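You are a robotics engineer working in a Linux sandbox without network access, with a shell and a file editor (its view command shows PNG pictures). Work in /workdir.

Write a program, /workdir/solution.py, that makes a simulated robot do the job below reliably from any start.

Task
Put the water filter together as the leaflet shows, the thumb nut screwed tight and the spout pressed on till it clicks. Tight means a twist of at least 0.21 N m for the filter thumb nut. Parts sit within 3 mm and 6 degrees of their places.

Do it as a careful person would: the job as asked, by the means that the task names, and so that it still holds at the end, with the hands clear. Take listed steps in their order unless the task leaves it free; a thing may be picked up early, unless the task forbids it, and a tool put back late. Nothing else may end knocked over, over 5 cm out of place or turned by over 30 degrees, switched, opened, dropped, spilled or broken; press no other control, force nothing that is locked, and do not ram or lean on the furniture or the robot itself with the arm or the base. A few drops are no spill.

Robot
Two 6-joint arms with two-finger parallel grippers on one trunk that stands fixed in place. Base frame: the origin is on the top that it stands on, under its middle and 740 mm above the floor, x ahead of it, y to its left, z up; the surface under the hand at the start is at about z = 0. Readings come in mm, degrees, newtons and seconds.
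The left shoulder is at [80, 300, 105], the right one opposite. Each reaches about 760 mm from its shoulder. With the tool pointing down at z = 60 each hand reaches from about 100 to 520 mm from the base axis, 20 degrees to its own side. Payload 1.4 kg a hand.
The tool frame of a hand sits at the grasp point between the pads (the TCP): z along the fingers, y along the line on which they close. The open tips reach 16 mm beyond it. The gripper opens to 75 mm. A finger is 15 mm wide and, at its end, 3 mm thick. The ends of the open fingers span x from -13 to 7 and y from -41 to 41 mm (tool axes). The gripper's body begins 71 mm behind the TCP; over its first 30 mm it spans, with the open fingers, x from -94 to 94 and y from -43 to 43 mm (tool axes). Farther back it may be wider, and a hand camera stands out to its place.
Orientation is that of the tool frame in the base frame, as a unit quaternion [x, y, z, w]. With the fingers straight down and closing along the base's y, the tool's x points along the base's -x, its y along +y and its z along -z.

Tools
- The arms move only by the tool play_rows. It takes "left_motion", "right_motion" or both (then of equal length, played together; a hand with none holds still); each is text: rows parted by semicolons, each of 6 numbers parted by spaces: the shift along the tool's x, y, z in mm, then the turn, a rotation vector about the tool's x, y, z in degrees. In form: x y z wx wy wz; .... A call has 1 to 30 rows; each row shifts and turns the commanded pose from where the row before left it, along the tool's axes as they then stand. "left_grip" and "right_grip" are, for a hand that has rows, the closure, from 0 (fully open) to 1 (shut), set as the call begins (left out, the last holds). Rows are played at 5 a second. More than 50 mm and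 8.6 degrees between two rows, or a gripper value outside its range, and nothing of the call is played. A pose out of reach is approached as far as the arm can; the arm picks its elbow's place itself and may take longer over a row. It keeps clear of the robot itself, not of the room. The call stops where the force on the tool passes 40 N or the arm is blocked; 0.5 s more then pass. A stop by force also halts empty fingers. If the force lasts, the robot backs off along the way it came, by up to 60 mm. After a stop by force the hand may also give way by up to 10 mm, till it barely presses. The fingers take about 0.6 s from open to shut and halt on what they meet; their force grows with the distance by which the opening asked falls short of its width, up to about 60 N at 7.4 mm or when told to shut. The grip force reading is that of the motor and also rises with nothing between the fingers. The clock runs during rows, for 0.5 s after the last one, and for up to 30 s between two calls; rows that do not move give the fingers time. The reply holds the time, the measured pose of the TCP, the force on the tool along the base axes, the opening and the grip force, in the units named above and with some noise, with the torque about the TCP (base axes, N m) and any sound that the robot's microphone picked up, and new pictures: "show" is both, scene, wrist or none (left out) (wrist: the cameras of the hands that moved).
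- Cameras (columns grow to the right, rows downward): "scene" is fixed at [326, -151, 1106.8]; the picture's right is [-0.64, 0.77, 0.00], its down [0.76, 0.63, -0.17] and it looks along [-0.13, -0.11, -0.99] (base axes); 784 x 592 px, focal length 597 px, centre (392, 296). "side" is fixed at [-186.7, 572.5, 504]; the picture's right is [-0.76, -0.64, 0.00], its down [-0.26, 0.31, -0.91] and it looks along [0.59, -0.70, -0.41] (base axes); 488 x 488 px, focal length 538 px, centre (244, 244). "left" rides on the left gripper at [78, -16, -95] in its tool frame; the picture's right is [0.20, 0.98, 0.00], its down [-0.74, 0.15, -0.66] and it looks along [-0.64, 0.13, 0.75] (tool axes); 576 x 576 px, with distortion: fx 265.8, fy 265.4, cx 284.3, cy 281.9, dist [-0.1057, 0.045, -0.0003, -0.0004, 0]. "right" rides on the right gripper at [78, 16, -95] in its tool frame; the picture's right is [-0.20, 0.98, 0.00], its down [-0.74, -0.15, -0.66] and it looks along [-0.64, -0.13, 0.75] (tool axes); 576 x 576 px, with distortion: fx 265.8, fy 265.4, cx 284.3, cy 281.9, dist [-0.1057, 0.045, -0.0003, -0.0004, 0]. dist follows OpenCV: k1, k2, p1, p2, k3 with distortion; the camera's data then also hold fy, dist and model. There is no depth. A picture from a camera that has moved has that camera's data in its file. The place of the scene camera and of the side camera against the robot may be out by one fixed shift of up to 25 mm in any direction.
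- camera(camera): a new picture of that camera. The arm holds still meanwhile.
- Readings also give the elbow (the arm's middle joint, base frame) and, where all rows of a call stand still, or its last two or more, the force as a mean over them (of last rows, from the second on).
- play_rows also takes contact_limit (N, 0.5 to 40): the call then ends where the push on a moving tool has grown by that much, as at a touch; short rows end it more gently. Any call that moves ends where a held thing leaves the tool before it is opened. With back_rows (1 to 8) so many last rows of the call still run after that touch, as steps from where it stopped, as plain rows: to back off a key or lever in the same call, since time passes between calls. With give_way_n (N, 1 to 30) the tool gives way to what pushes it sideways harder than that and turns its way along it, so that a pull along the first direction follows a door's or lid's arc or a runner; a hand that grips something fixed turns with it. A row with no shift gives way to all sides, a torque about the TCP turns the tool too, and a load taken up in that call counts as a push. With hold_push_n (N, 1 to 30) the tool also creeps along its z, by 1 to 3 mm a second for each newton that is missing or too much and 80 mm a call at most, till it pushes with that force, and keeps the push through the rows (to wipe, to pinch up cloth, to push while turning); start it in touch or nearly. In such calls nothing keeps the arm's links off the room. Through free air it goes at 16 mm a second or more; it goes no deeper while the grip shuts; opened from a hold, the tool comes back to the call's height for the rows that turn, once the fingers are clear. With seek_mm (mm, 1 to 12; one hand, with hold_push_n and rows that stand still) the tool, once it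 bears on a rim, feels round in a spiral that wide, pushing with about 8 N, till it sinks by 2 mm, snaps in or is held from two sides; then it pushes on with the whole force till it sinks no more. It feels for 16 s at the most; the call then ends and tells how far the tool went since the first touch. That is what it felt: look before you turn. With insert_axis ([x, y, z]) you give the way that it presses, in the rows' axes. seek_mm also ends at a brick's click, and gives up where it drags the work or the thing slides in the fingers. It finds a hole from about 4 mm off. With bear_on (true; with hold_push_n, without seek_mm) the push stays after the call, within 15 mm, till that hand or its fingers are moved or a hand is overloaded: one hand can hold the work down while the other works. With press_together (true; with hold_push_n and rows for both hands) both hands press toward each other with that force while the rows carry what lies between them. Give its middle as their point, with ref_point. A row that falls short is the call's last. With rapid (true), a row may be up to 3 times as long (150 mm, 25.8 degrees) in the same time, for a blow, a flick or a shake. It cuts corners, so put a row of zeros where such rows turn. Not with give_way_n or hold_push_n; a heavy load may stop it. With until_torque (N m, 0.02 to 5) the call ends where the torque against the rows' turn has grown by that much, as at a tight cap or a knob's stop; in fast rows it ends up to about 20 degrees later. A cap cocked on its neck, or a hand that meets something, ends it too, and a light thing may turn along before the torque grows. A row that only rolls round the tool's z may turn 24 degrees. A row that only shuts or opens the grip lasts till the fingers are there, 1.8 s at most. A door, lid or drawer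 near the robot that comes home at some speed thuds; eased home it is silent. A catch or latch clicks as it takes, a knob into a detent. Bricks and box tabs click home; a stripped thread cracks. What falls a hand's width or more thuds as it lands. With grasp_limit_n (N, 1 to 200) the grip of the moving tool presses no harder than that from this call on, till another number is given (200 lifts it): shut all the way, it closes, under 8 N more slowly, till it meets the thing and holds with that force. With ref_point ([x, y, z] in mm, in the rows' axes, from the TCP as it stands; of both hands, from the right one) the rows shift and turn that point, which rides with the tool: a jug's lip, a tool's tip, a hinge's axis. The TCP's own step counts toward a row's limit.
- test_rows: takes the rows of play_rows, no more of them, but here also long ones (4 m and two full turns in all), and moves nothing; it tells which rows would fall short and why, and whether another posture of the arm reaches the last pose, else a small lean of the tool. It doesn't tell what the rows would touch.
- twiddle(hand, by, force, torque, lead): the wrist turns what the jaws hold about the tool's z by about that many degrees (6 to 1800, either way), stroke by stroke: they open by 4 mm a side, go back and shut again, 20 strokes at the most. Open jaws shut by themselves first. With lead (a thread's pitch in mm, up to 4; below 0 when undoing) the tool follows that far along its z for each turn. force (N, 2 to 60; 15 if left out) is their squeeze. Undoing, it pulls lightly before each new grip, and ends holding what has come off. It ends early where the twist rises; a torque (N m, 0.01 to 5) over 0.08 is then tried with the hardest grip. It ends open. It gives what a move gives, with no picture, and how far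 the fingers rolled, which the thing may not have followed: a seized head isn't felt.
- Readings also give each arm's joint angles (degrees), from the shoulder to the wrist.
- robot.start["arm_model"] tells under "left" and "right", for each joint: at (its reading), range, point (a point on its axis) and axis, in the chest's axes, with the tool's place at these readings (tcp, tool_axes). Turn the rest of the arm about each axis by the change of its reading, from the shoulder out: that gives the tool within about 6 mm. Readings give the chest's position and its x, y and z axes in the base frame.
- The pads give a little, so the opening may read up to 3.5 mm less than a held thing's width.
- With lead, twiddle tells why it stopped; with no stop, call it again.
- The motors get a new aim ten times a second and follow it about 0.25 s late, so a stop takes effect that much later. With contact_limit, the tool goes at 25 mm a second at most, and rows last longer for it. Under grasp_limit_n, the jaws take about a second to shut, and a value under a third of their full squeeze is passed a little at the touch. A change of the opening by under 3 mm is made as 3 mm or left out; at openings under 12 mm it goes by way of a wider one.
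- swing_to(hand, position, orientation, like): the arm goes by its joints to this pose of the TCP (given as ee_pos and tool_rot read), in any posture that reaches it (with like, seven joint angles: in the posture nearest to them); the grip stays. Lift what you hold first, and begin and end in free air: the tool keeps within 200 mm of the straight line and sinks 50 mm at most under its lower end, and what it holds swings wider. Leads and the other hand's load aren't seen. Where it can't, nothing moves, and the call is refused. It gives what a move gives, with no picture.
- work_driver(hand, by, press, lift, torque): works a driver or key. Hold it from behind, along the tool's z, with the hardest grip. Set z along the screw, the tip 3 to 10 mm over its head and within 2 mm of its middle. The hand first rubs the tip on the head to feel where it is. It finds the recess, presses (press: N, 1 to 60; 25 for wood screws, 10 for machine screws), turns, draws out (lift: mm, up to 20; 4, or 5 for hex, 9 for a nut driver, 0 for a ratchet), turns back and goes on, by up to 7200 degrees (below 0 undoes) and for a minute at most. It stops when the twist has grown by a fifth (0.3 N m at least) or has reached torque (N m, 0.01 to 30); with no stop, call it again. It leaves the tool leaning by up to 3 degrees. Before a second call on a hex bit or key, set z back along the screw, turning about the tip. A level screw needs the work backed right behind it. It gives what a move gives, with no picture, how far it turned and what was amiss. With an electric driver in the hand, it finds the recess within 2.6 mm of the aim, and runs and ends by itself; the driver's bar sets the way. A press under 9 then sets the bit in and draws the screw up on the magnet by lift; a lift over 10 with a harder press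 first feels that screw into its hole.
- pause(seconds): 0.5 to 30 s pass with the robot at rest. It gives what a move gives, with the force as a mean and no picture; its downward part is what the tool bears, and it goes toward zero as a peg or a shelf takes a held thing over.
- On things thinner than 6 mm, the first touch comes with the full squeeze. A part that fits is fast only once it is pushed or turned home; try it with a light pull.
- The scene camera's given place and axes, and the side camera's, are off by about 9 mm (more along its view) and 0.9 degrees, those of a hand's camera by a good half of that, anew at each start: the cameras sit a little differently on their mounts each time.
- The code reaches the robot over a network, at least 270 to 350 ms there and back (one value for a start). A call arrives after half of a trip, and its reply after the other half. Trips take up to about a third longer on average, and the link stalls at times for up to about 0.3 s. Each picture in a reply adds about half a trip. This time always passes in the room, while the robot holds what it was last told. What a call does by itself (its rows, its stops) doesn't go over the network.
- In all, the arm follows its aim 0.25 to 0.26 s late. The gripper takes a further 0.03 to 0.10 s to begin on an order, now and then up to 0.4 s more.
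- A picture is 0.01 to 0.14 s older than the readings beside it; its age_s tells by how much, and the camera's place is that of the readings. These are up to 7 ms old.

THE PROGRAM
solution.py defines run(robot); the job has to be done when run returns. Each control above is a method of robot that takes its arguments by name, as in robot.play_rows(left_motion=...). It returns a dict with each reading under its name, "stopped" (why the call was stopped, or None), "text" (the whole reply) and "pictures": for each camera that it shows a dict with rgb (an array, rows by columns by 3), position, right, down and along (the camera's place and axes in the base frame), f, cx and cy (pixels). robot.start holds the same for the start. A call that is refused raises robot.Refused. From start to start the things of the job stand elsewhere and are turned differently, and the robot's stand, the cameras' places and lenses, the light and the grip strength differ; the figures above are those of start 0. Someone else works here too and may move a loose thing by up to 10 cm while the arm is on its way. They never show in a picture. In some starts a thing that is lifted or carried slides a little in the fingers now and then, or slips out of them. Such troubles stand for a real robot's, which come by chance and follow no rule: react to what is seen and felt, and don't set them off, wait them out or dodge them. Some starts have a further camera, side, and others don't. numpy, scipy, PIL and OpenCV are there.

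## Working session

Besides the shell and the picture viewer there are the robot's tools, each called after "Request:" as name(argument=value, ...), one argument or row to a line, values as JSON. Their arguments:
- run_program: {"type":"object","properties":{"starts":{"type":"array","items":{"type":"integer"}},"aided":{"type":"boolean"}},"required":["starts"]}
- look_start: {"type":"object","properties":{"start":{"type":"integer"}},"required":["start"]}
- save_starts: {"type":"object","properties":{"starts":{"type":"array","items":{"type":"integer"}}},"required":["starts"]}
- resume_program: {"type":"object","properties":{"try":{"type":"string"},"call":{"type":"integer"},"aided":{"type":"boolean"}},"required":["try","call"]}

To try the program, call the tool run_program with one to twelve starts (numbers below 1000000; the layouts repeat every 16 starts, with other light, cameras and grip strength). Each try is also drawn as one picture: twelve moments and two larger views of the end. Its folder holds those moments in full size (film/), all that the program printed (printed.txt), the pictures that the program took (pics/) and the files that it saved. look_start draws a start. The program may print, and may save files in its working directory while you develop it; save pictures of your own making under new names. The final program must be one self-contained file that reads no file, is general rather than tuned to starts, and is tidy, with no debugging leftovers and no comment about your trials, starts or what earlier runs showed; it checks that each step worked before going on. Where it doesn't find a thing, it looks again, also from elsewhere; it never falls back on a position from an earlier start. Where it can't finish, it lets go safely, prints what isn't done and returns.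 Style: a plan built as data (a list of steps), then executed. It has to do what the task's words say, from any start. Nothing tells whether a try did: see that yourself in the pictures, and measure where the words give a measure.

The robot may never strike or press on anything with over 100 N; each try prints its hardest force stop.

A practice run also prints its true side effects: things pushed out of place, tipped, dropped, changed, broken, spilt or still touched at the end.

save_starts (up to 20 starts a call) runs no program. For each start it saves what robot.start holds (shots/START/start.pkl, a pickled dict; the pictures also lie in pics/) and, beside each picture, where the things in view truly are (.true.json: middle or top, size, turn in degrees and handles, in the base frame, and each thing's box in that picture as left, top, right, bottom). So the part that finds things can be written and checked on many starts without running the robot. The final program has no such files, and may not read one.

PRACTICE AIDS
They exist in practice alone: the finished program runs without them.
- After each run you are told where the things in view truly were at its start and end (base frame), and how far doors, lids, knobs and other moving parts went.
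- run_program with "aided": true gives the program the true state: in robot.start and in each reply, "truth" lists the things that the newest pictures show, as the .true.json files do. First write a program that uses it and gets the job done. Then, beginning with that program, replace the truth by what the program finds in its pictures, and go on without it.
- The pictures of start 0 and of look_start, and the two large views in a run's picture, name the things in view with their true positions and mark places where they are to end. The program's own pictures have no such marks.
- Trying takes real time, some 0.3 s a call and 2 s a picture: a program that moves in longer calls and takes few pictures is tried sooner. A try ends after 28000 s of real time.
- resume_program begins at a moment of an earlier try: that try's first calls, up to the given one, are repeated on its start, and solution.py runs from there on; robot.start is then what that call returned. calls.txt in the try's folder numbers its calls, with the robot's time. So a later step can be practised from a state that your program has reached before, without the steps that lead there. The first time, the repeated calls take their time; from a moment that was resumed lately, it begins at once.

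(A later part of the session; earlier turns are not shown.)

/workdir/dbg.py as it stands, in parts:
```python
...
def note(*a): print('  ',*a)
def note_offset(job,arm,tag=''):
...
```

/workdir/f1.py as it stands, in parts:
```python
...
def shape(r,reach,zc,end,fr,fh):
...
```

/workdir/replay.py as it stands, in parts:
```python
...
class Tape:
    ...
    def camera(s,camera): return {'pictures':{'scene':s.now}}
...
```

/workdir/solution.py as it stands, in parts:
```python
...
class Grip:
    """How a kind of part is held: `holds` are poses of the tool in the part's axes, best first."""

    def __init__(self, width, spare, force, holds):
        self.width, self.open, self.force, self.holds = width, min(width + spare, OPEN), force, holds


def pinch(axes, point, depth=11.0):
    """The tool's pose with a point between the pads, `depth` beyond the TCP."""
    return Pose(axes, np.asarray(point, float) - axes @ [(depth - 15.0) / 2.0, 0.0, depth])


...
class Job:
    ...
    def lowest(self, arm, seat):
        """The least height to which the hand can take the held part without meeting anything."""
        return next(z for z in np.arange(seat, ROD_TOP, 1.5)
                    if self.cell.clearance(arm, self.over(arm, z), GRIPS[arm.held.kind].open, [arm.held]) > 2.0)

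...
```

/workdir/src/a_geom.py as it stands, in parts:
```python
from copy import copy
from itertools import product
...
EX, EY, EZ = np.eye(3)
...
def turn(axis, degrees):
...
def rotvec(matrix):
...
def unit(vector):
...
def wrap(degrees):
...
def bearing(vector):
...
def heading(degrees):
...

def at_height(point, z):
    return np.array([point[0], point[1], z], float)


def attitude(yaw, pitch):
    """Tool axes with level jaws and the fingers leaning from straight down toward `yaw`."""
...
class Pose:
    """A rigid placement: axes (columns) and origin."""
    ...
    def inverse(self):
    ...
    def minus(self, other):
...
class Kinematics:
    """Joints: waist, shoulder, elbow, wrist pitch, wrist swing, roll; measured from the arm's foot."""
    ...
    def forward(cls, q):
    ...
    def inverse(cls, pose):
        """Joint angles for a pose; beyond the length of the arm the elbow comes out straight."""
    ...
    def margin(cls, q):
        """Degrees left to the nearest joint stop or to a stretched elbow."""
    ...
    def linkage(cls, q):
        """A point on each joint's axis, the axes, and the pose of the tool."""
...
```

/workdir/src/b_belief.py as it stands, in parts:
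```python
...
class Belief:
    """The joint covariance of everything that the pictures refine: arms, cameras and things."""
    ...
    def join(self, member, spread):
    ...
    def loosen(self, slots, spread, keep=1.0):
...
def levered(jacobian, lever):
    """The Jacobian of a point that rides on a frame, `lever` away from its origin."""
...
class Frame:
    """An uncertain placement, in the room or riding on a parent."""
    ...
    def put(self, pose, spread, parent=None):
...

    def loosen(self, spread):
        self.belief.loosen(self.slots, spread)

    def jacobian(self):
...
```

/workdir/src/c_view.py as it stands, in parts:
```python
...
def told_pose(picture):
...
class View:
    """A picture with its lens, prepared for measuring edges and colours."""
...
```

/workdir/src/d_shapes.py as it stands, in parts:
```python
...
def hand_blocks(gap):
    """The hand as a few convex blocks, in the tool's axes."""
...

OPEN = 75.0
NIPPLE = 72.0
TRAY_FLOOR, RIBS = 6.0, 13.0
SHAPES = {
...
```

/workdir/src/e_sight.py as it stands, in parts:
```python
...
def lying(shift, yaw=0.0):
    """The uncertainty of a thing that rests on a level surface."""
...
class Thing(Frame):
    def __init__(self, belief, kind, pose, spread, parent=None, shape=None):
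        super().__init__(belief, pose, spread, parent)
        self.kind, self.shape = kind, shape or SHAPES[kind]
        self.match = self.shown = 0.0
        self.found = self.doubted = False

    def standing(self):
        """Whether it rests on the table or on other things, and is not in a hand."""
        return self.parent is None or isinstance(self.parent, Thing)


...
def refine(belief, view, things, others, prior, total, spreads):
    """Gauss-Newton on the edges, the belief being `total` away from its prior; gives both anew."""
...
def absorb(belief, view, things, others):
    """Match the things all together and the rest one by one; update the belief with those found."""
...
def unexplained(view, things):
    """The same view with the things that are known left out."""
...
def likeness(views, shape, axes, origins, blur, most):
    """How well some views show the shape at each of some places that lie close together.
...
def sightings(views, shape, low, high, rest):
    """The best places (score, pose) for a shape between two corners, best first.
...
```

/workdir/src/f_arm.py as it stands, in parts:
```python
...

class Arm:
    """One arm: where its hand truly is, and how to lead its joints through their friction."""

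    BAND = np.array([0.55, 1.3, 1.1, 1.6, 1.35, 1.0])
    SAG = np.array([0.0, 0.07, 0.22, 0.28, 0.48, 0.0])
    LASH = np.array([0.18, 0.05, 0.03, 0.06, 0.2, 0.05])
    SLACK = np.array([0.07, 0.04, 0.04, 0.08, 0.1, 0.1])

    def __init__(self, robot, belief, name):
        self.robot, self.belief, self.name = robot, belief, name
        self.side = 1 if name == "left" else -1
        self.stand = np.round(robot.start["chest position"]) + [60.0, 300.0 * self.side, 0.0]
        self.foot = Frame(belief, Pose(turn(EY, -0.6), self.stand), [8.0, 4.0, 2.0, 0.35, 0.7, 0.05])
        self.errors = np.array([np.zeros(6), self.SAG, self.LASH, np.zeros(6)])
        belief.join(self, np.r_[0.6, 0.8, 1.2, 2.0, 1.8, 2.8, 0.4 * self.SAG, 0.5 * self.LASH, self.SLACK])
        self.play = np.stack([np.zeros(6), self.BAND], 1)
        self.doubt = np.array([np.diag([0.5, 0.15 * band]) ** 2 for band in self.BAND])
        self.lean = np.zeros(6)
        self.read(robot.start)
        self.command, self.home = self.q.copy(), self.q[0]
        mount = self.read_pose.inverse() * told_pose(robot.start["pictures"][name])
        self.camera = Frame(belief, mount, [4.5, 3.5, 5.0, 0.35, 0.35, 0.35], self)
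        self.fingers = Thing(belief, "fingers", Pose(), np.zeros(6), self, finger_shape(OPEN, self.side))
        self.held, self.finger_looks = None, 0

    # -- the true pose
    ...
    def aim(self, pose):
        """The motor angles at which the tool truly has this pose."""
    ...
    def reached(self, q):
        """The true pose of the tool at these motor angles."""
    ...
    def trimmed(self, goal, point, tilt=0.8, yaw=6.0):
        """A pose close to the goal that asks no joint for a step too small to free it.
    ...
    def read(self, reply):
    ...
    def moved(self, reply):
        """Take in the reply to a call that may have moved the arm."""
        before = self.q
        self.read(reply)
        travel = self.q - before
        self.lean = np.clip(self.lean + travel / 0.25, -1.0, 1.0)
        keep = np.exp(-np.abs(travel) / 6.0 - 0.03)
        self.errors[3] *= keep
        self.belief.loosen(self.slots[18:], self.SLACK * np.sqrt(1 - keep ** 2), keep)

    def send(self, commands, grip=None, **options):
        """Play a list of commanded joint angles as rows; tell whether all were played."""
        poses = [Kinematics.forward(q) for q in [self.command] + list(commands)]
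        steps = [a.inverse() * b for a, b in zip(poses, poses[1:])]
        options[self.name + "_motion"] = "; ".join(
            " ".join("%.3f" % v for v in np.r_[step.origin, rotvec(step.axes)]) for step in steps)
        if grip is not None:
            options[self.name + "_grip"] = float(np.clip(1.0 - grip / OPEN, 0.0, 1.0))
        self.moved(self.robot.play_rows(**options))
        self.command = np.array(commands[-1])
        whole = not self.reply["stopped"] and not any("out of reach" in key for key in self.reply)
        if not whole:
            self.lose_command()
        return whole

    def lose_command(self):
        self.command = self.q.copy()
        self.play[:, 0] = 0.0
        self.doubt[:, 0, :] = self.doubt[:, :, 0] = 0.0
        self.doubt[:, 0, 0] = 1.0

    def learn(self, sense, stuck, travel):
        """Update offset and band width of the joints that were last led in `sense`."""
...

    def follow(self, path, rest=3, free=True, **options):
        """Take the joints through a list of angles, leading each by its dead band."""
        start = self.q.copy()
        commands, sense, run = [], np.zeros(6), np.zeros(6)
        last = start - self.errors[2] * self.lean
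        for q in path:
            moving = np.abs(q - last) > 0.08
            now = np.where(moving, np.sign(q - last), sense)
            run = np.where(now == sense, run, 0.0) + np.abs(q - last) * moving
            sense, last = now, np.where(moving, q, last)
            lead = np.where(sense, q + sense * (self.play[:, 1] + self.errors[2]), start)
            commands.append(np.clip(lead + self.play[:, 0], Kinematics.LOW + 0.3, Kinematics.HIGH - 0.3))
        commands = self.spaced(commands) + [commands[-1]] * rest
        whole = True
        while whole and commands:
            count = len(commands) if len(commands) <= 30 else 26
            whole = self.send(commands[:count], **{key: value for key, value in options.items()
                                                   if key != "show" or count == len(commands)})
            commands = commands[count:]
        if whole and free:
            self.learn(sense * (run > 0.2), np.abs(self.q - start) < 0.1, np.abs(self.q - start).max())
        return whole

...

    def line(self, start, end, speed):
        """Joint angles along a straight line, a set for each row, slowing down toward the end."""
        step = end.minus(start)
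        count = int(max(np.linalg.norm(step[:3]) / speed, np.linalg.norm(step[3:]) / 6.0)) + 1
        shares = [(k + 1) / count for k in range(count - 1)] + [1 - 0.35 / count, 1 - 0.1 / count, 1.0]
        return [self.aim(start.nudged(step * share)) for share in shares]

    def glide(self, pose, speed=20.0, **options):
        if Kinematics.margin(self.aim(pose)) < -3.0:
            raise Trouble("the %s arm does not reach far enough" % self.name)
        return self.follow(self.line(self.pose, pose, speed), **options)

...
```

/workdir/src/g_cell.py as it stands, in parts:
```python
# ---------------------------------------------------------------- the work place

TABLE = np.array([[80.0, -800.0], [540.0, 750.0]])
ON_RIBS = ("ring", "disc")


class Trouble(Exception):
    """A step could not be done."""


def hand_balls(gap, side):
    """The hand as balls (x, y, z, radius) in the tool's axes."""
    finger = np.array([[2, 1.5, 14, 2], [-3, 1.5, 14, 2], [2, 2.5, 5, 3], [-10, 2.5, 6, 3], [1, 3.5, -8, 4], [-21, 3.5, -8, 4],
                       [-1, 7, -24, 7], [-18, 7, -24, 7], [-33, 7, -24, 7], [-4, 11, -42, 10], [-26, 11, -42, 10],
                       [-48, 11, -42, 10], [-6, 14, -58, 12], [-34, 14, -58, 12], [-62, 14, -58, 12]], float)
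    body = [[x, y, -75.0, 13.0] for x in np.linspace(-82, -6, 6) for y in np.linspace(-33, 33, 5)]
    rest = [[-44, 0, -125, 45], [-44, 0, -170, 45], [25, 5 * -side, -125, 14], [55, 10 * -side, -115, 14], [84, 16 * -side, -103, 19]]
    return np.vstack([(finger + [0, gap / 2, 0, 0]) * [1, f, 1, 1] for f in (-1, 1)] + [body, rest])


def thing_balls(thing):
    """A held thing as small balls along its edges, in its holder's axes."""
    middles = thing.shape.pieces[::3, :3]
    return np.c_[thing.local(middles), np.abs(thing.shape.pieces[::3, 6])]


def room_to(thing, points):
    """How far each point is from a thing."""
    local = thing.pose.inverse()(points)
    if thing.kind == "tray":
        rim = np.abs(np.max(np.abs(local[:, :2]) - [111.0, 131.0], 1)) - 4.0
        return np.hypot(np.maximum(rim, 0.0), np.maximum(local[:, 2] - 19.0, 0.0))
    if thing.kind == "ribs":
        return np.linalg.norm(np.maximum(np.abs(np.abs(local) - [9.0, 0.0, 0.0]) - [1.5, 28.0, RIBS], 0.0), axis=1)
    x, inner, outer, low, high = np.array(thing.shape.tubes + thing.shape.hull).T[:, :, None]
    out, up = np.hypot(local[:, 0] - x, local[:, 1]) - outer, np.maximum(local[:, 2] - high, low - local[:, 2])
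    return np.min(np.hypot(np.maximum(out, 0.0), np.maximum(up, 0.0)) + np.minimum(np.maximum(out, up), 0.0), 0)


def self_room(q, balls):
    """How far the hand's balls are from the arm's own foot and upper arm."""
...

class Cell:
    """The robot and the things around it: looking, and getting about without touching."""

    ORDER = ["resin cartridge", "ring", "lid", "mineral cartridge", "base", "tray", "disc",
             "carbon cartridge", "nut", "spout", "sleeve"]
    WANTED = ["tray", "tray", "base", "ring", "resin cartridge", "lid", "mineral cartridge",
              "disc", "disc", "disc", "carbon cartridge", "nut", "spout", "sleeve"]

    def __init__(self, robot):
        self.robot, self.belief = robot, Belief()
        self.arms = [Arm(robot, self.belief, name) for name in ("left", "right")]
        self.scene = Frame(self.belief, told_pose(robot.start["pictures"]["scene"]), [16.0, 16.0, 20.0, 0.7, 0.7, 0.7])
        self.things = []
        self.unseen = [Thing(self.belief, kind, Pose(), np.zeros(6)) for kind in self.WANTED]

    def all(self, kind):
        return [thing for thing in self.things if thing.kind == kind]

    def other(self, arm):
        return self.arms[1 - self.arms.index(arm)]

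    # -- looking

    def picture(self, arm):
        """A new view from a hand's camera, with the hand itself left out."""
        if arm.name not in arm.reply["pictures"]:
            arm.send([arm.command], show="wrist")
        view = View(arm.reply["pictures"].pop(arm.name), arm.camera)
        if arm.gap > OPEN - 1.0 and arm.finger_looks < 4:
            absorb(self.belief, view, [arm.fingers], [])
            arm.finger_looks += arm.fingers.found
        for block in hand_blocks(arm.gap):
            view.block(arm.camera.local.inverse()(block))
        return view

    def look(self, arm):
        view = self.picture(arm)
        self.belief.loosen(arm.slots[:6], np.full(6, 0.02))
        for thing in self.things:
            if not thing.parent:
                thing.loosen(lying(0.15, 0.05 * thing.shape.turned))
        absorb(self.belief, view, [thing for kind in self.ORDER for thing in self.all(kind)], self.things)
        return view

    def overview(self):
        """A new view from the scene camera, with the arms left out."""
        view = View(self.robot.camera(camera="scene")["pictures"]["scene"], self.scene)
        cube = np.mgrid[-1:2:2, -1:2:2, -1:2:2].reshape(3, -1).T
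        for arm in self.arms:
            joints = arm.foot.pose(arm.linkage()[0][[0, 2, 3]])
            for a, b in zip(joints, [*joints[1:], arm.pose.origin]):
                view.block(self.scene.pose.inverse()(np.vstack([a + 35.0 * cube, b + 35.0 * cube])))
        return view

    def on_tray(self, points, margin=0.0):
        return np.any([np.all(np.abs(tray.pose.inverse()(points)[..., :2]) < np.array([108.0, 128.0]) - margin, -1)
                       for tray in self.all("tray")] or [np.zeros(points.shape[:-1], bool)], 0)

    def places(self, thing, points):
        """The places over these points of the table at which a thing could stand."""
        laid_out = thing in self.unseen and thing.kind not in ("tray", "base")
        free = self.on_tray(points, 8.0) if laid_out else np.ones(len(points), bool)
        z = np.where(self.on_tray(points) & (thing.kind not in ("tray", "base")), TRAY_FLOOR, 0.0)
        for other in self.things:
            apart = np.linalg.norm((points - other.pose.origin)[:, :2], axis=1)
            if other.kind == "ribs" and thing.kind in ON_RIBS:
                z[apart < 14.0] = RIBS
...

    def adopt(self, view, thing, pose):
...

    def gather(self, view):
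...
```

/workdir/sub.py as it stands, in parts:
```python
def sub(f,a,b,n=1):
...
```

```bash
cd /workdir && cp -r src old/src_ctx3 && python3 - <<'E'
from sub import sub
# belief: correlated loosening about a pivot
sub('src/b_belief.py','''    def loosen(self, spread):
        self.belief.loosen(self.slots, spread)
''','''    def loosen(self, spread, pivot=None):
        """Allow for a further shift, and a turn about a pivot (in the parent's axes)."""
        root = levered(np.diag(spread), np.zeros(3) if pivot is None else self.local.origin - pivot)
        self.belief.cover[np.ix_(self.slots, self.slots)] += root @ root.T
''')
sub('src/a_geom.py','''def at_height(''','''def righted(axes):
    """The same axes, turned the shortest way till their z points up."""
    across = np.cross(axes[:, 2], EZ)
    return turn(unit(across + 1e-9), np.degrees(np.arctan2(np.linalg.norm(across), axes[2, 2]))) @ axes


def at_height(''')
sub('src/e_sight.py','''        self.found = self.doubted = False
''','''        self.found = self.confirmed = self.doubted = False
        self.clues, self.stray = [], 150.0
''')
sub('src/e_sight.py','''    def standing(self):''','''    def doubt(self, stray=150.0):
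        """Note that it is not where it was, but probably within that distance."""
        if not self.doubted:
            self.clues, self.stray = [], stray
        self.doubted = True

    def standing(self):''')
f='src/f_arm.py'
sub(f,'''class Arm:''','''class Trouble(Exception):
    """A step cannot be done."""


class Mishap(Trouble):
    """A step went wrong in a way that a new attempt may put right."""


class Arm:''')
sub(f,'''    SLACK = np.array([0.07, 0.04, 0.04, 0.08, 0.1, 0.1])
''','''    SLACK = np.array([0.07, 0.04, 0.04, 0.08, 0.1, 0.1])
    STIFFNESS = np.array([80.0, 80.0, 80.0, 30.0, 30.0, 30.0])
''')
sub(f,"        self.held, self.finger_looks = None, 0\n","        self.held, self.finger_looks, self.parked, self.heard = None, 0, False, \"\"\n")
sub(f,'''        self.read(reply)
        travel''','''        self.read(reply)
        self.heard += str(reply.get("heard", ""))
        travel''')
s=open(f).read()
i=s.index('    def send(');j=s.index('    def lose_command(')
s=s[:i]+'''    def send(self, commands, grip=None, **options):
        """Play a list of commanded joint angles as rows; tell whether all were played."""
        poses = [Kinematics.forward(q) for q in [self.command] + list(commands)]
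        steps = [a.inverse() * b for a, b in zip(poses, poses[1:])]
        options[self.name + "_motion"] = "; ".join(
            " ".join("%.3f" % v for v in np.r_[step.origin, rotvec(step.axes)]) for step in steps)
        if grip is not None:
            options[self.name + "_grip"] = float(np.clip(1.0 - grip / OPEN, 0.0, 1.0))
        self.moved(self.robot.play_rows(**options))
        self.command = np.array(commands[-1])
        stop = self.reply["stopped"] or next((value for key, value in self.reply.items() if "out of reach" in key), None)
        if stop:
            self.lose_command()
            if "until_torque" not in options:
                raise Mishap("the %s arm was stopped (%s)" % (self.name, stop))
        return not stop

'''+s[j:]
i=s.index('    def follow(');j=s.index('    def line(')
s=s[:i]+'''    def follow(self, path, wait=0, rest=3, free=True, **options):
        """Take the joints through a list of angles, leading each by its dead band."""
        start = self.q.copy()
        commands, sense, run = [], np.zeros(6), np.zeros(6)
        last = start - self.errors[2] * self.lean
        for q in path:
            moving = np.abs(q - last) > 0.08
            now = np.where(moving, np.sign(q - last), sense)
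            run = np.where(now == sense, run, 0.0) + np.abs(q - last) * moving
            sense, last = now, np.where(moving, q, last)
            lead = np.where(sense, q + sense * (self.play[:, 1] + self.errors[2]), start)
            commands.append(np.clip(lead + self.play[:, 0], Kinematics.LOW + 0.3, Kinematics.HIGH - 0.3))
        commands = [self.command] * wait + self.spaced(commands, 2.8 if options.get("rapid") else 1.0) + [commands[-1]] * rest
        whole, self.parked = True, False
        while whole and commands:
            count = len(commands) if len(commands) <= 30 else 26
            whole, commands = self.send(commands[:count], **options), commands[count:]
        if whole and free:
            self.learn(sense * (run > 0.2), np.abs(self.q - start) < 0.1, np.abs(self.q - start).max())
        return whole

    def spaced(self, commands, pace=1.0):
        """The same commands with further ones between them, so that no row is too long."""
        result, last = [], self.command
        for q in commands:
            step = Kinematics.forward(q).minus(Kinematics.forward(last))
            count = int(max(np.linalg.norm(step[:3]) / 42.0, np.linalg.norm(step[3:]) / 7.5, np.abs(q - last).max() / 9.0) / pace) + 1
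            result += [last + (q - last) * (k + 1) / count for k in range(count)]
            last = q
        return result

'''+s[j:]
s=s.replace('raise Trouble("the %s arm does not reach far enough" % self.name)','raise Mishap("the %s arm does not reach far enough" % self.name)')
s=s.rstrip()+'''

    def bearing_down(self, q, force):
        """The motor angles that press the fingertips straight down with a force, against something at `q`."""
        points, axes, tool = Kinematics.linkage(q)
        levers = np.cross(axes, tool(TIPS) - points)[:, 2] / 1000.0
        return q - np.degrees(force * levers / self.STIFFNESS)

    def balls(self):
        """The arm as balls (x, y, z, radius) in the room."""
        joints = self.foot.pose(self.linkage()[0][[0, 2, 3]])
        links = np.vstack([np.linspace(joints[0], joints[1], 5), np.linspace(joints[1], joints[2], 6)])
        hand = hand_balls(self.gap, self.side)[::3]
        return np.vstack([np.c_[links, np.full(len(links), 50.0)], np.c_[self.pose(hand[:, :3]), hand[:, 3] + 10.0]])


'''
open(f,'w').write(s)
sub('src/d_shapes.py','OPEN = 75.0\n','OPEN = 75.0\nTIPS = np.array([-2.0, 0.0, 11.0])\n')
s=open('src/g_cell.py').read()
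i=s.index('def hand_balls(');j=s.index('def thing_balls(')
hb=s[i:j]
sub('src/d_shapes.py','OPEN = 75.0\n',hb+'OPEN = 75.0\n')
i=s.index('def thing_balls(');j=s.index('class Cell:')
helpers=s[i:j]
new='''# ---------------------------------------------------------------- the work place

TABLE = np.array([[80.0, -800.0], [540.0, 750.0]])
ON_RIBS = ("ring", "disc")
ON_TABLE = ("tray", "base")


'''+helpers.replace('''        rim = np.abs(np.max(np.abs(local[:, :2]) - [111.0, 131.0], 1)) - 4.0
        return np.hypot(np.maximum(rim, 0.0), np.maximum(local[:, 2] - 19.0, 0.0))
''','''        out = np.max(np.abs(local[:, :2]) - [111.0, 131.0], 1)
        rim = np.hypot(np.maximum(np.abs(out) - 4.0, 0.0), np.maximum(local[:, 2] - 19.0, 0.0))
        return np.where(out < 0.0, np.minimum(rim, local[:, 2] - TRAY_FLOOR), rim)
''')+'''class Cell:
    """The robot and the things around it: looking, and getting about without touching."""

    WANTED = (("tray", "tray", "base"),
              ("ring", "disc", "disc", "disc", "carbon cartridge", "resin cartridge", "mineral cartridge", "lid", "nut"),
              ("sleeve",), ("spout",))

    def __init__(self, robot):
        self.robot, self.belief = robot, Belief()
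        self.arms = [Arm(robot, self.belief, name) for name in ("left", "right")]
        self.scene = Frame(self.belief, told_pose(robot.start["pictures"]["scene"]), [18.0, 18.0, 20.0, 0.8, 0.8, 0.8])
        self.things = []
        self.unseen = [Thing(self.belief, kind, Pose(), np.zeros(6)) for kind in sum(self.WANTED, ())]

    def all(self, kind):
        return [thing for thing in self.things if thing.kind == kind]

    def other(self, arm):
        return self.arms[1 - self.arms.index(arm)]

    def nearest_arm(self, point):
        return min(self.arms, key=lambda arm: np.linalg.norm(point - arm.stand))

    # -- looking

    def picture(self, arm):
        """A new view from a hand's camera, with the hand itself left out."""
        arm.send([arm.command], show="wrist")
        view = View(arm.reply["pictures"].pop(arm.name), arm.camera)
        if arm.gap > OPEN - 1.0 and arm.finger_looks < 4:
            absorb(self.belief, view, [arm.fingers], [])
            arm.finger_looks += arm.fingers.found
        for block in hand_blocks(arm.gap):
            view.block(arm.camera.local.inverse()(block))
        return view

    def look(self, arm):
        """Bring all that a hand's camera shows up to date."""
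        view = self.picture(arm)
        self.belief.loosen(arm.slots[:6], np.full(6, 0.02))
        loose = [thing for thing in self.things if not thing.parent]
        for thing in loose:
            thing.loosen(lying(0.15, 0.05 * thing.shape.turned))
        absorb(self.belief, view, [thing for thing in self.things if thing.kind != "ribs"], self.things)
        for thing in loose:
            if thing.found:
                self.confirm(thing)
            elif thing.shown > 0.6:
                thing.doubt()
        self.gather(view)
        return view

    def overview(self):
        """Search the scene camera's picture, with the arms left out."""
        view = View(self.robot.camera(camera="scene")["pictures"]["scene"], self.scene)
        cube = np.mgrid[-1:2:2, -1:2:2, -1:2:2].reshape(3, -1).T
        for arm in self.arms:
            joints = arm.foot.pose(arm.linkage()[0][[0, 2, 3]])
            for a, b in zip(joints, [*joints[1:], arm.pose.origin]):
                view.block(self.scene.pose.inverse()(np.vstack([a + 35.0 * cube, b + 35.0 * cube])))
        self.gather(view)
        return view

    def confirm(self, thing):
        """Note that a close look has shown a thing; a ring or disc is first seen on its two ribs."""
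        if thing.kind in ON_RIBS and not thing.confirmed and thing.pose.origin[2] > RIBS - 2.0:
            tray = min(self.all("tray"), key=lambda tray: np.linalg.norm(tray.pose.origin - thing.pose.origin))
            place = Pose(None, at_height(tray.pose.inverse()(thing.pose.origin), 0.0))
            self.things.append(Thing(self.belief, "ribs", place, np.zeros(6), tray))
        thing.confirmed, thing.doubted = True, False

    # -- searching

    def on_tray(self, points, margin=0.0):
        return np.any([np.all(np.abs(tray.pose.inverse()(points)[..., :2]) < np.array([108.0, 128.0]) - margin, -1)
                       for tray in self.all("tray")] or [np.zeros(points.shape[:-1], bool)], 0)

    def places(self, thing, points):
        """The places over these points of the table at which a thing could stand."""
        laid_out = not thing.confirmed and thing.kind not in ON_TABLE
        free = self.on_tray(points, 8.0) if laid_out else np.ones(len(points), bool)
        z = np.where(self.on_tray(points) & (thing.kind not in ON_TABLE), RIBS if laid_out and thing.kind in ON_RIBS else TRAY_FLOOR, 0.0)
        for other in self.things:
            apart = np.linalg.norm((points - other.pose.origin)[:, :2], axis=1)
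            if other.kind == "ribs" and thing.kind not in ON_TABLE:
                z[apart < 12.0] = RIBS
            elif other is not thing and not other.parent and not other.doubted and (other.kind == "tray") == (thing.kind == "tray"):
                free &= apart > 0.85 * (other.shape.radius + thing.shape.radius)
        return (points * [1.0, 1.0, 0.0] + np.outer(z, EZ))[free]

    def traces(self, thing, view):
        """Good sightings of a thing; the clear sleeve and the shiny spout take several close views."""
        views, least = [view], 0.42
        if thing.kind in ("sleeve", "spout"):
            if view.camera is self.scene:
                return []
            views = thing.clues = (thing.clues + [view])[-3:]
            least = {"sleeve": (0.52, 0.42, 0.4), "spout": (1.0, 0.48, 0.44)}[thing.kind][len(views) - 1]
        known = [other for other in self.things if other.standing() and not other.doubted and thing.kind not in ON_TABLE]
        low, high = thing.pose.origin + np.array([[-thing.stray], [thing.stray]]) if thing.confirmed else TABLE
        found = sightings([unexplained(each, known) for each in views], thing.shape, low, high, lambda points: self.places(thing, points))
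        return [(score, pose) for score, pose in found if score > least]

    def gather(self, view):
        """Search a view for what has not been seen yet or is no longer where it was; the clearest first."""
        for kinds in self.WANTED:
            sought = [thing for thing in self.unseen + [thing for thing in self.things if thing.doubted] if thing.kind in kinds]
            offers = [(score, thing, pose) for thing in sought for score, pose in self.traces(thing, view)]
            for score, thing, pose in sorted(offers, key=lambda offer: -offer[0]):
                if thing in sought and len(self.places(thing, pose.origin[None])):
                    sought.remove(thing)
                    self.adopt(view, thing, pose)
                    note("spotted", thing.kind, "%.2f" % score, thing.pose.origin, "%.0f" % bearing(thing.pose.axes[:, 0]))

    def adopt(self, view, thing, pose):
        """Take a thing to be where a search of this view has shown it."""
        thing.put(pose, lying(60.0, 20.0 * thing.shape.turned))
        if thing in self.unseen:
            self.unseen.remove(thing)
            self.things.append(thing)
        self.belief.cover, _ = refine(self.belief, view, [thing], self.things, self.belief.cover,
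                                      np.zeros(len(self.belief.cover)), (1.3, 1.0, 0.8))
        thing.loosen(lying(0.3, 0.3 * thing.shape.turned) * np.linalg.norm(view.eye.origin - pose.origin) / view.focal[0])
        thing.doubted, thing.clues = False, []

    def lookouts(self, thing):
        """Take one view after another in which a thing may show: near its last place, then all round."""
        centres = [tray.pose.origin for tray in self.all("tray")]
        if thing.confirmed:
            last = at_height(thing.pose.origin, 20.0)
            centres = [last] + [last + 0.8 * thing.stray * heading(a) for a in range(0, 360, 60)]
        holder = next((arm for arm in self.arms if arm.held), None)
        for k, centre in enumerate(centres):
            for swing in (0.0, 60.0, -60.0) if k == 0 or not thing.confirmed else (0.0,):
                yield self.inspect(holder or self.nearest_arm(centre), centre, swing)
            yield self.overview()
        for arm in [holder] if holder else self.arms:
            for out in (-40.0, -10.0, 20.0):
                self.perch(arm, out * arm.side)
                yield self.overview()
                yield self.look(arm)

    def hunt(self, thing):
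        """Look from here and there till a thing is found."""
        views = self.lookouts(thing)
        while thing in self.unseen or thing.doubted:
            if next(views, "none left") == "none left":
                raise Trouble("the %s is nowhere to be seen" % thing.kind)

    # -- getting about

    def clearance(self, arm, pose, gap=None, skip=()):
        """The least distance of the hand, and of what it holds, from the table, the things and the other arm."""
        balls = hand_balls(arm.gap if gap is None else gap, arm.side)
        if arm.held and arm.held not in skip:
            balls = np.vstack([balls, thing_balls(arm.held)])
        points = pose(balls[:, :3])
        room = np.minimum(points[:, 2], np.linalg.norm(points[:, :2], axis=1) - 55.0)
        for thing in self.things:
            if thing.standing() and thing not in skip:
                room = np.minimum(room, room_to(thing, points))
        if self.other(arm).parked:
            others = self.other(arm).balls()
            room = np.minimum(room, np.min(np.linalg.norm(points[:, None] - others[:, :3], axis=2) - others[:, 3], 1) - 20.0)
        return np.min(room - balls[:, 3])

    def ease(self, arm, pose):
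        """Degrees to the nearest joint stop at a pose, or less where the hand nears its own arm."""
        q = arm.aim(pose)
        return min(Kinematics.margin(q), self_room(q, hand_balls(OPEN, arm.side)[::2]) / 2.0)

    def raised(self, arm, pose, z):
        """The pose lifted to a height, leaning outward as far as the wrist needs there."""
        across = heading(bearing(pose.origin - arm.stand) - 90.0)
        poses = [Pose(turn(across, lean) @ pose.axes, at_height(pose.origin, max(z, pose.origin[2]))) for lean in range(0, 60, 2)]
        return max(poses, key=lambda each: min(Kinematics.margin(arm.aim(each)), 3.5))

    def route(self, arm, goal):
        """Joint angles that take the hand to a pose, no higher over the things than is needed."""
        start, routes, balls = arm.pose, [], hand_balls(OPEN, arm.side)[::2]
        enough = min(22.0, self.clearance(arm, start) - 1.5, self.clearance(arm, goal) - 1.5)
        for z in [0.0] + list(np.arange(max(min(start.origin[2], goal.origin[2]), 60.0) + 20.0, 330.0, 25.0)):
            first, last = (self.raised(arm, pose, z) if z > pose.origin[2] else pose for pose in (start, goal))
            a, b = arm.aim(first), arm.aim(last)
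            if z > 0.0 and min(Kinematics.margin(a), Kinematics.margin(b)) < -3.0:
                continue
            count = int(max(np.abs(b - a).max() / 5.5, np.linalg.norm(last.origin - first.origin) / 32.0)) + 2
            middle = [a + (b - a) * share for share in np.sin(np.linspace(0, np.pi / 2, count + 3)[1:]) ** 2]
            path = ((arm.line(start, first, 25.0)[:-2] if first is not start else []) + middle
                    + (arm.line(last, goal, 25.0) if last is not goal else []))
            room = min(min(self.clearance(arm, arm.reached(q)), self_room(q, balls) + 15.0) for q in path)
            routes.append((room, path))
            if room > enough:
                break
        return max(routes, key=lambda route: route[0])[1]

    def travel(self, arm, goal, **options):
        """Take the hand to a pose in free air, with the other arm out of the way."""
        if self.ease(arm, goal) < -3.0:
            raise Mishap("the %s arm does not reach far enough" % arm.name)
        self.park(self.other(arm))
        arm.follow(self.route(arm, goal), **options)

    def rise(self, arm, z=225.0):
        """Straight up out of whatever stands around the hand."""
        start = arm.pose
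        if start.origin[2] < z - 5.0:
            count = int((z - start.origin[2]) / 16.0) + 2
            arm.follow([arm.aim(self.raised(arm, start, each)) for each in np.linspace(start.origin[2], z, count)[1:]])

    def roost(self, arm, out):
        return Pose(attitude(out, 28.0), at_height(arm.stand + 200.0 * heading(out), 250.0))

    def perch(self, arm, out):
        self.travel(arm, self.roost(arm, out))

    def park(self, arm):
        if not arm.parked:
            arm.follow(self.route(arm, self.roost(arm, arm.home + 12.0 * arm.side)))
            arm.parked = True

    def vantage(self, arm, point, swing, height):
        """A pose from which the hand's camera, rolled by about `swing`, looks down at a point."""
        choices = product(np.arange(10.0, 56.0, 5.0), (24.0, 17.0, 10.0), (1.0, 0.6, 0.0), (0.0, -25.0, 25.0, -50.0, 50.0))
        for lean, tilt, share, aside in sorted(choices, key=lambda c: c[0] / 25.0 - c[1] / 12.0 - 2.0 * c[2] + abs(c[3]) / 25.0):
            axes = attitude(bearing(point - arm.stand) + aside, lean) @ turn(EZ, -swing * share)
            eye = Pose(axes) * arm.camera.local
            ray = eye.axes @ turn(EX, tilt) @ EZ
            pose = Pose(axes, point - eye.origin - ray * (point[2] - height - eye.origin[2]) / ray[2])
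            if self.ease(arm, pose) > 4.0 and self.clearance(arm, pose) > 20.0:
                return pose
        return None

    def inspect(self, arm, point, swing=0.0, height=235.0):
        pose = self.vantage(arm, point, swing, height + (arm.held.shape.height if arm.held else 0.0) / 2.0)
        if pose:
            self.travel(arm, pose)
            return self.look(arm)
        return None


'''
open('src/g_cell.py','w').write(new)
E
cat > src/h_job.py <<'E'
# ---------------------------------------------------------------- holds

class Grip:
    """How a kind of part is held: `holds` are poses of the tool in the part's axes, best first."""

    def __init__(self, width, spare, force, holds):
        self.width, self.open, self.force, self.holds = width, min(width + spare, OPEN), force, holds


def pinch(axes, point, depth=11.0):
    """The tool's pose with a point between the pads, `depth` beyond the TCP."""
    return Pose(axes, np.asarray(point, float) - axes @ [(depth - 15.0) / 2.0, 0.0, depth])


def round_grip(width, force, z, leans, depth=11.0):
    return Grip(width, 16.0, force, [pinch(attitude(0.0, lean), [0.0, 0.0, z], depth) for lean in leans])


def spout_holds(leans):
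    return [pinch(attitude(yaw, lean), [0.0, 0.0, 94.0]) for lean in leans for yaw in (0.0, 180.0)]


GRIPS = {
    "ring": Grip(4.0, 9.0, 15.0, [pinch(turn(EY, -lean) @ attitude(yaw, 0.0), [-26.0, 0.0, 2.0], 13.0)
                                  for lean in (25.0, 33.0) for yaw in (90.0, -90.0)]),
    "disc": round_grip(44.0, 18.0, 4.2, (16.0, 24.0, 32.0, 40.0), 13.5),
    "sleeve": round_grip(55.5, 15.0, 85.0, (26.0, 34.0, 42.0, 50.0)),
    "lid": round_grip(59.0, 20.0, 12.0, (14.0, 22.0, 30.0, 38.0)),
    "nut": round_grip(31.0, 20.0, 12.0, (12.0, 20.0, 28.0, 36.0)),
    "spout": Grip(7.4, 20.0, 45.0, spout_holds((18.0, 26.0, 34.0, 42.0))),
}
GRIPS.update({name + " cartridge": round_grip(44.0, 18.0, 20.0, (16.0, 24.0, 32.0, 40.0)) for name in ("carbon", "resin", "mineral")})
ROD_TOP, ROD_SHOULDER = 164.0, 134.0
NIPPLE_TOP, SPOUT_SEAT = 39.0, 26.0
NUT_START, NUT_SEAT = 159.3, 152.0
TWIST = 0.31


# ---------------------------------------------------------------- the job

class Job:
    """The steps of the work. Each checks its result and raises Trouble where that is wanting."""

    def __init__(self, cell):
        self.cell = cell
        self.base = next(thing for thing in cell.unseen + cell.things if thing.kind == "base")
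        self.arm, self.source = cell.arms[0], None
        self.fitted, self.idle_twists = [], []

    def part(self, kind):
        """The next part of a kind, searched for if need be."""
        loose = [thing for thing in self.cell.all(kind) if thing not in self.fitted]
        loose.sort(key=lambda thing: thing.standing() * (1e4 * (thing.parent is None) + 1e4 * thing.doubted
                                                         + np.linalg.norm(thing.pose.origin - self.base.pose.origin)))
        thing = (loose + [thing for thing in self.cell.unseen if thing.kind == kind])[0]
        self.cell.hunt(thing)
        self.cell.hunt(self.base)
        return thing

    # -- choosing

    def spins(self, arm, hold, origins):
        """(cost, poses) for a round part upright at some places, with the hand leaning away from its arm first."""
        radial = bearing(origins[0] - arm.stand) - bearing(hold.axes[:, 2])
        return [(abs(aside) / 30.0, [Pose(turn(EZ, radial + aside), origin) for origin in origins])
                for aside in sorted(np.arange(-120.0, 121.0, 10.0), key=abs)]

    def sources(self, thing, arm, hold):
        return [(0.0, [thing.pose])] if thing.shape.turned else self.spins(arm, hold, [thing.pose.origin])

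    def targets(self, thing, arm, hold):
        if thing.kind == "spout":
            return [(abs(off) / 60.0, [self.base.pose * Pose(turn(EZ, off), [NIPPLE, 0.0, z]) for z in (NIPPLE_TOP + 20.0, SPOUT_SEAT)])
                    for off in sorted(np.arange(-120.0, 121.0, 10.0), key=abs)]
        return self.spins(arm, hold, [self.base.pose([0.0, 0.0, z]) for z in (ROD_TOP + 20.0, ROD_TOP - 8.0)])

    def stance(self, thing, arm, hold, options):
        """The merit of the best of some (cost, poses of a part) for a hold, and its first pose."""
        cell, grip, best = self.cell, GRIPS[thing.kind], (-np.inf, None)
        for cost, poses in options:
            if best[0] > 8.0 - cost:
                break
            merit = min(8.0, *(cell.ease(arm, pose * hold) for pose in poses))
            if merit > 0.0:
                merit = min(merit, 4.0 + 8.0 * min(cell.clearance(arm, pose * hold, gap, [thing])
                                                   for pose in poses for gap in (grip.open, grip.width)))
            best = max(best, (merit - cost * (merit > 0.0) * min(merit, 8.0) / 8.0, poses[0]), key=lambda pair: pair[0])
        return best

    def choose(self, thing):
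        """The arm for a part, and the tool's pose in the part's axes, that suit both picking and fitting."""
        choices = []
        for arm in self.cell.arms:
            for rank, hold in enumerate(GRIPS[thing.kind].holds):
                merit, pose = self.stance(thing, arm, hold, self.sources(thing, arm, hold))
                if merit > -3.0:
                    merit = min(merit, self.stance(thing, arm, hold, self.targets(thing, arm, hold))[0])
                choices.append((merit - 0.5 * rank * (merit > 0.0) * min(merit, 8.0) / 8.0, arm, thing.pose.inverse() * pose * hold))
        merit, arm, grasp = max(choices, key=lambda choice: choice[0])
        note("choose", thing.kind, arm.name, np.array([c[0] for c in choices]))
        if merit < -3.0:
            raise Trouble("no hand can get at the %s" % thing.kind)
        return arm, grasp

    # -- picking

    def approach(self, thing, arm, grasp):
        """Bring the open fingers round a part by sight."""
        cell, self.arm = self.cell, arm
        top = np.max(thing.pose(thing.shape.pieces[:, :3])[:, 2])
        clear = top - (thing.pose * grasp)([0.0, 0.0, 16.0])[2]
        for lift, move in ((clear + 45.0, cell.travel), (clear + 8.0, Arm.glide)):
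            goal = thing.pose * grasp
            move(arm, cell.raised(arm, goal, goal.origin[2] + lift), grip=GRIPS[thing.kind].open)
            cell.look(arm)
            if not thing.found and not thing.parent and not thing.doubted:
                cell.look(arm)
            moved = (thing.pose * grasp).minus(goal)
            if thing.doubted or self.base.doubted and thing.parent or np.linalg.norm(moved[:3]) > 12.0 or np.linalg.norm(moved[3:]) > 15.0:
                raise Mishap("the %s is not where it was" % thing.kind)
        arm.glide(arm.trimmed(thing.pose * grasp, TIPS), 8.0)
        note("at", arm.pose.minus(thing.pose * grasp))

    def seize(self, thing):
        arm, grip = self.arm, GRIPS[thing.kind]
        arm.grip(0.0, rows=8, grasp_limit_n=grip.force)
        note("gap", arm.gap)
        if not max(grip.width - 5.0, 0.8) < arm.gap < grip.width + 3.5:
            raise Mishap("the fingers did not get the %s" % thing.kind)
        self.source = thing.pose
        thing.put(thing.pose, np.zeros(6), arm)
        thing.loosen([1.2, 1.5, 1.2, 2.0, 3.0, 2.0], TIPS)
        arm.held = thing

    def pick(self, thing):
        arm, grasp = self.choose(thing)
        self.approach(thing, arm, grasp)
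        self.seize(thing)
        if not self.threaded(thing):
            self.cell.rise(arm, arm.pose.origin[2] + 45.0)
        self.watch()
        note("in hand", thing.local.minus(grasp.inverse()), np.degrees(thing.pose.axes[:2, 2]))

    def holding(self):
        return self.arm.held and self.arm.gap > max(GRIPS[self.arm.held.kind].width - 9.0, 0.8)

    def watch(self):
        """Look, allowing for the held part to have moved in the fingers."""
        arm, thing = self.arm, self.arm.held
        thing.loosen([0.5, 0.2, 0.5, 0.4, 1.5, 0.4], TIPS)
        view = self.cell.look(arm)
        if not self.holding():
            raise Mishap("the %s has slipped out" % thing.kind)
        for slide in (2.5, 6.0):
            if not thing.found:
                thing.loosen([slide, 0.3, slide, 1.0, 2.5 * slide, 1.0], TIPS)
                absorb(self.cell.belief, view, [thing], self.cell.things)
                note("slid?", thing.found, thing.match)

    # -- placing

    def axis(self, thing):
        """Where on the base a part goes, and the height of the pin that it goes onto."""
        return (NIPPLE, NIPPLE_TOP) if thing.kind == "spout" else (0.0, ROD_TOP)

    def offset(self, thing):
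        """A part's place, measured from the foot of its pin in the base's axes."""
        return self.base.pose.inverse()(thing.pose.origin) - self.axis(thing)[0] * EX

    def threaded(self, thing):
        offset = self.offset(thing)
        return offset[2] < self.axis(thing)[1] - 2.0 and np.linalg.norm(offset[:2]) < (20.0 if thing.kind in ("ring", "sleeve") else 6.0)

    def over(self, z, aside=(0.0, 0.0), axes=None):
        """The tool's pose with the held part upright on its pin's axis, its foot at a height."""
        thing = self.arm.held
        place = self.base.pose([self.axis(thing)[0] + aside[0], aside[1], z])
        return Pose(righted(thing.pose.axes) if axes is None else axes, place) * thing.local.inverse()

    def lower(self, z, aside=(0.0, 0.0), **options):
        """Take the held part along its pin's axis; tell how far above that height it has stayed."""
        arm = self.arm
        arm.glide(arm.trimmed(self.over(z, aside), arm.held.local.origin), 8.0, **options)
        note_offset(self, arm, z)
        return self.offset(arm.held)[2] - z

    def carry(self):
        """Bring the held part over its pin, following the base if that has been moved."""
        cell, arm, thing = self.cell, self.arm, self.arm.held
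        for _ in range(4):
            cell.hunt(self.base)
            hold = thing.local.inverse()
            merit, pose = self.stance(thing, arm, hold, self.targets(thing, arm, hold))
            if merit < -3.0:
                self.put_back()
                raise Mishap("the %s cannot be fitted as it is held" % thing.kind)
            cell.travel(arm, pose * hold)
            self.watch()
            if self.base.found and np.linalg.norm(self.offset(thing)[:2]) < 12.0:
                return
        raise Mishap("the base does not show under the %s" % thing.kind)

    def slide(self, heights, slack=3.5):
        """Lower the held part through some heights, centring it anew wherever it catches."""
        thing, top = self.arm.held, self.axis(self.arm.held)[1]
        if not self.threaded(thing):
            self.lower(top + 6.0)
            self.watch()
            if self.base.doubted or np.linalg.norm(self.offset(thing)[:2]) > 8.0:
                raise Mishap("the base has been moved")
            if np.linalg.norm(self.offset(thing)[:2]) > 0.8:
                self.lower(top + 5.0)
        for z in heights:
            for aside in [(0.0, 0.0)] * 2 + [1.6 * heading(a) for a in range(0, 360, 90)]:
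                if z > self.offset(thing)[2] or self.lower(z, aside, free=False) < slack:
                    break
                self.lower(self.offset(thing)[2] + 6.0, free=False)
                self.watch()
            else:
                raise Mishap("the %s catches on its way down" % thing.kind)

    def lowest(self, seat):
        """The least height to which the hand can take the held part without meeting anything."""
        thing = self.arm.held
        return next((z for z in np.arange(seat, ROD_TOP - 9.0, 1.5)
                     if self.cell.ease(self.arm, self.over(z)) > 1.0
                     and self.cell.clearance(self.arm, self.over(z), GRIPS[thing.kind].open, [thing]) > 2.0), max(seat, ROD_TOP - 9.0))

    def release(self, z, play):
        """Let go of the held part, which should come to rest at a height on its pin."""
        arm, thing = self.arm, self.arm.held
        arm.grip(GRIPS[thing.kind].open)
        arm.held = None
        pose = Pose(righted(thing.pose.axes), self.base.pose([self.axis(thing)[0], 0.0, z]))
        thing.put(pose, [play, play, 1.0, 0.7, 0.7, 2.0 * thing.shape.turned], self.base)

    def put_back(self):
        """Set the held part down where it was taken from."""
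        cell, arm, thing = self.cell, self.arm, self.arm.held
        goal = self.source * thing.local.inverse()
        cell.travel(arm, cell.raised(arm, goal, goal.origin[2] + 40.0))
        arm.glide(goal, 8.0, free=False)
        arm.grip(GRIPS[thing.kind].open)
        arm.held = None
        thing.put(self.source, lying(2.5, 4.0 * thing.shape.turned))
        cell.rise(arm)

    def check_seat(self, thing, seat):
        """See that a part lies at its height on the rod, and not caught above it."""
        cell, arm = self.cell, self.arm
        cell.rise(arm, 205.0)
        views = [cell.look(arm)]
        if not thing.found:
            views += [view for view in [cell.inspect(arm, thing.pose.origin, 50.0, 220.0)] if view]
        note("seat", thing.found, self.offset(thing))
        if not thing.found and not self.base.doubted:
            places = self.base.pose(np.mgrid[-2:3, -2:3, seat:ROD_TOP + 2.0].reshape(3, -1).T * [1.0 + (thing.kind == "ring")] * 1.0)
            scores = likeness(views, thing.shape, thing.pose.axes, places, 0.0, 90)
            note("scan", scores.max(), self.base.pose.inverse()(places[np.argmax(scores)]))
            if scores.max() > 0.45:
                thing.put(Pose(thing.pose.axes, places[np.argmax(scores)]), [1.0, 1.0, 1.0, 2.0, 2.0, 0.0], self.base)
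        if self.offset(thing)[2] > seat + 3.0 or np.linalg.norm(self.offset(thing)[:2]) > 3.5:
            raise Mishap("the %s does not sit in its place" % thing.kind)

    # -- the steps

    def survey(self):
        cell = self.cell
        for arm in cell.arms:
            cell.rise(arm)
            cell.park(arm)
        cell.overview()
        for thing in [thing for thing in cell.unseen if thing.kind in ON_TABLE]:
            cell.hunt(thing)
        for tray in cell.all("tray"):
            for swing in (0.0, 60.0, -60.0):
                cell.inspect(cell.nearest_arm(tray.pose.origin), tray.pose.origin, swing)
        for thing in list(cell.unseen):
            cell.hunt(thing)
        self.arm = cell.nearest_arm(self.base.pose.origin)
        cell.inspect(self.arm, self.base.pose([20.0, 0.0, 40.0]))

    def onto_pin(self, kind):
        """Get the next part of a kind into a hand, and over its pin if it is not yet on it."""
        thing = self.arm.held or self.part(kind)
        if not self.arm.held:
            self.pick(thing)
        if not self.threaded(thing):
            self.carry()
        return thing

    def thread(self, kind, seat):
        """Put a part onto the rod and see it down to its seat."""
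        thing = self.onto_pin(kind)
        end = self.lowest(seat + 1.0)
        self.slide([z for z in (ROD_TOP - 9.0, ROD_SHOULDER - 10.0) if z > end + 4.0] + [end])
        self.release(seat, 1.5 if kind in ("ring", "sleeve") else 0.6)
        self.check_seat(thing, seat)
        self.fitted.append(thing)

    def start(self, kind, z):
        """Stand the nut or the spout loosely on its pin."""
        thing = self.onto_pin(kind)
        self.slide([z - 2.0], 4.5)
        self.release(z, 0.4)
        self.cell.look(self.arm)
        note("stands", thing.found, self.offset(thing), np.degrees(thing.pose.axes[:2, 2]))

    def on_nut(self, arm, lean, angle):
        nut = self.cell.all("nut")[0]
        return pinch(attitude(bearing(self.base.pose.origin - arm.stand) + angle, lean), self.base.pose([0.0, 0.0, nut.local.origin[2] + 12.0]))

    def sweep(self):
        """The arm, its lean, and the angles between which it can turn the nut."""
        choices = []
        for arm, lean in product(self.cell.arms, (12.0, 17.0, 23.0, 30.0, 38.0, 46.0)):
            ends = [next((a for a in sense * np.arange(0.0, 100.0, 4.0) if self.cell.ease(arm, self.on_nut(arm, lean, a + 4.0 * sense)) < 3.0),
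                         sense * 100.0) for sense in (1.0, -1.0)]
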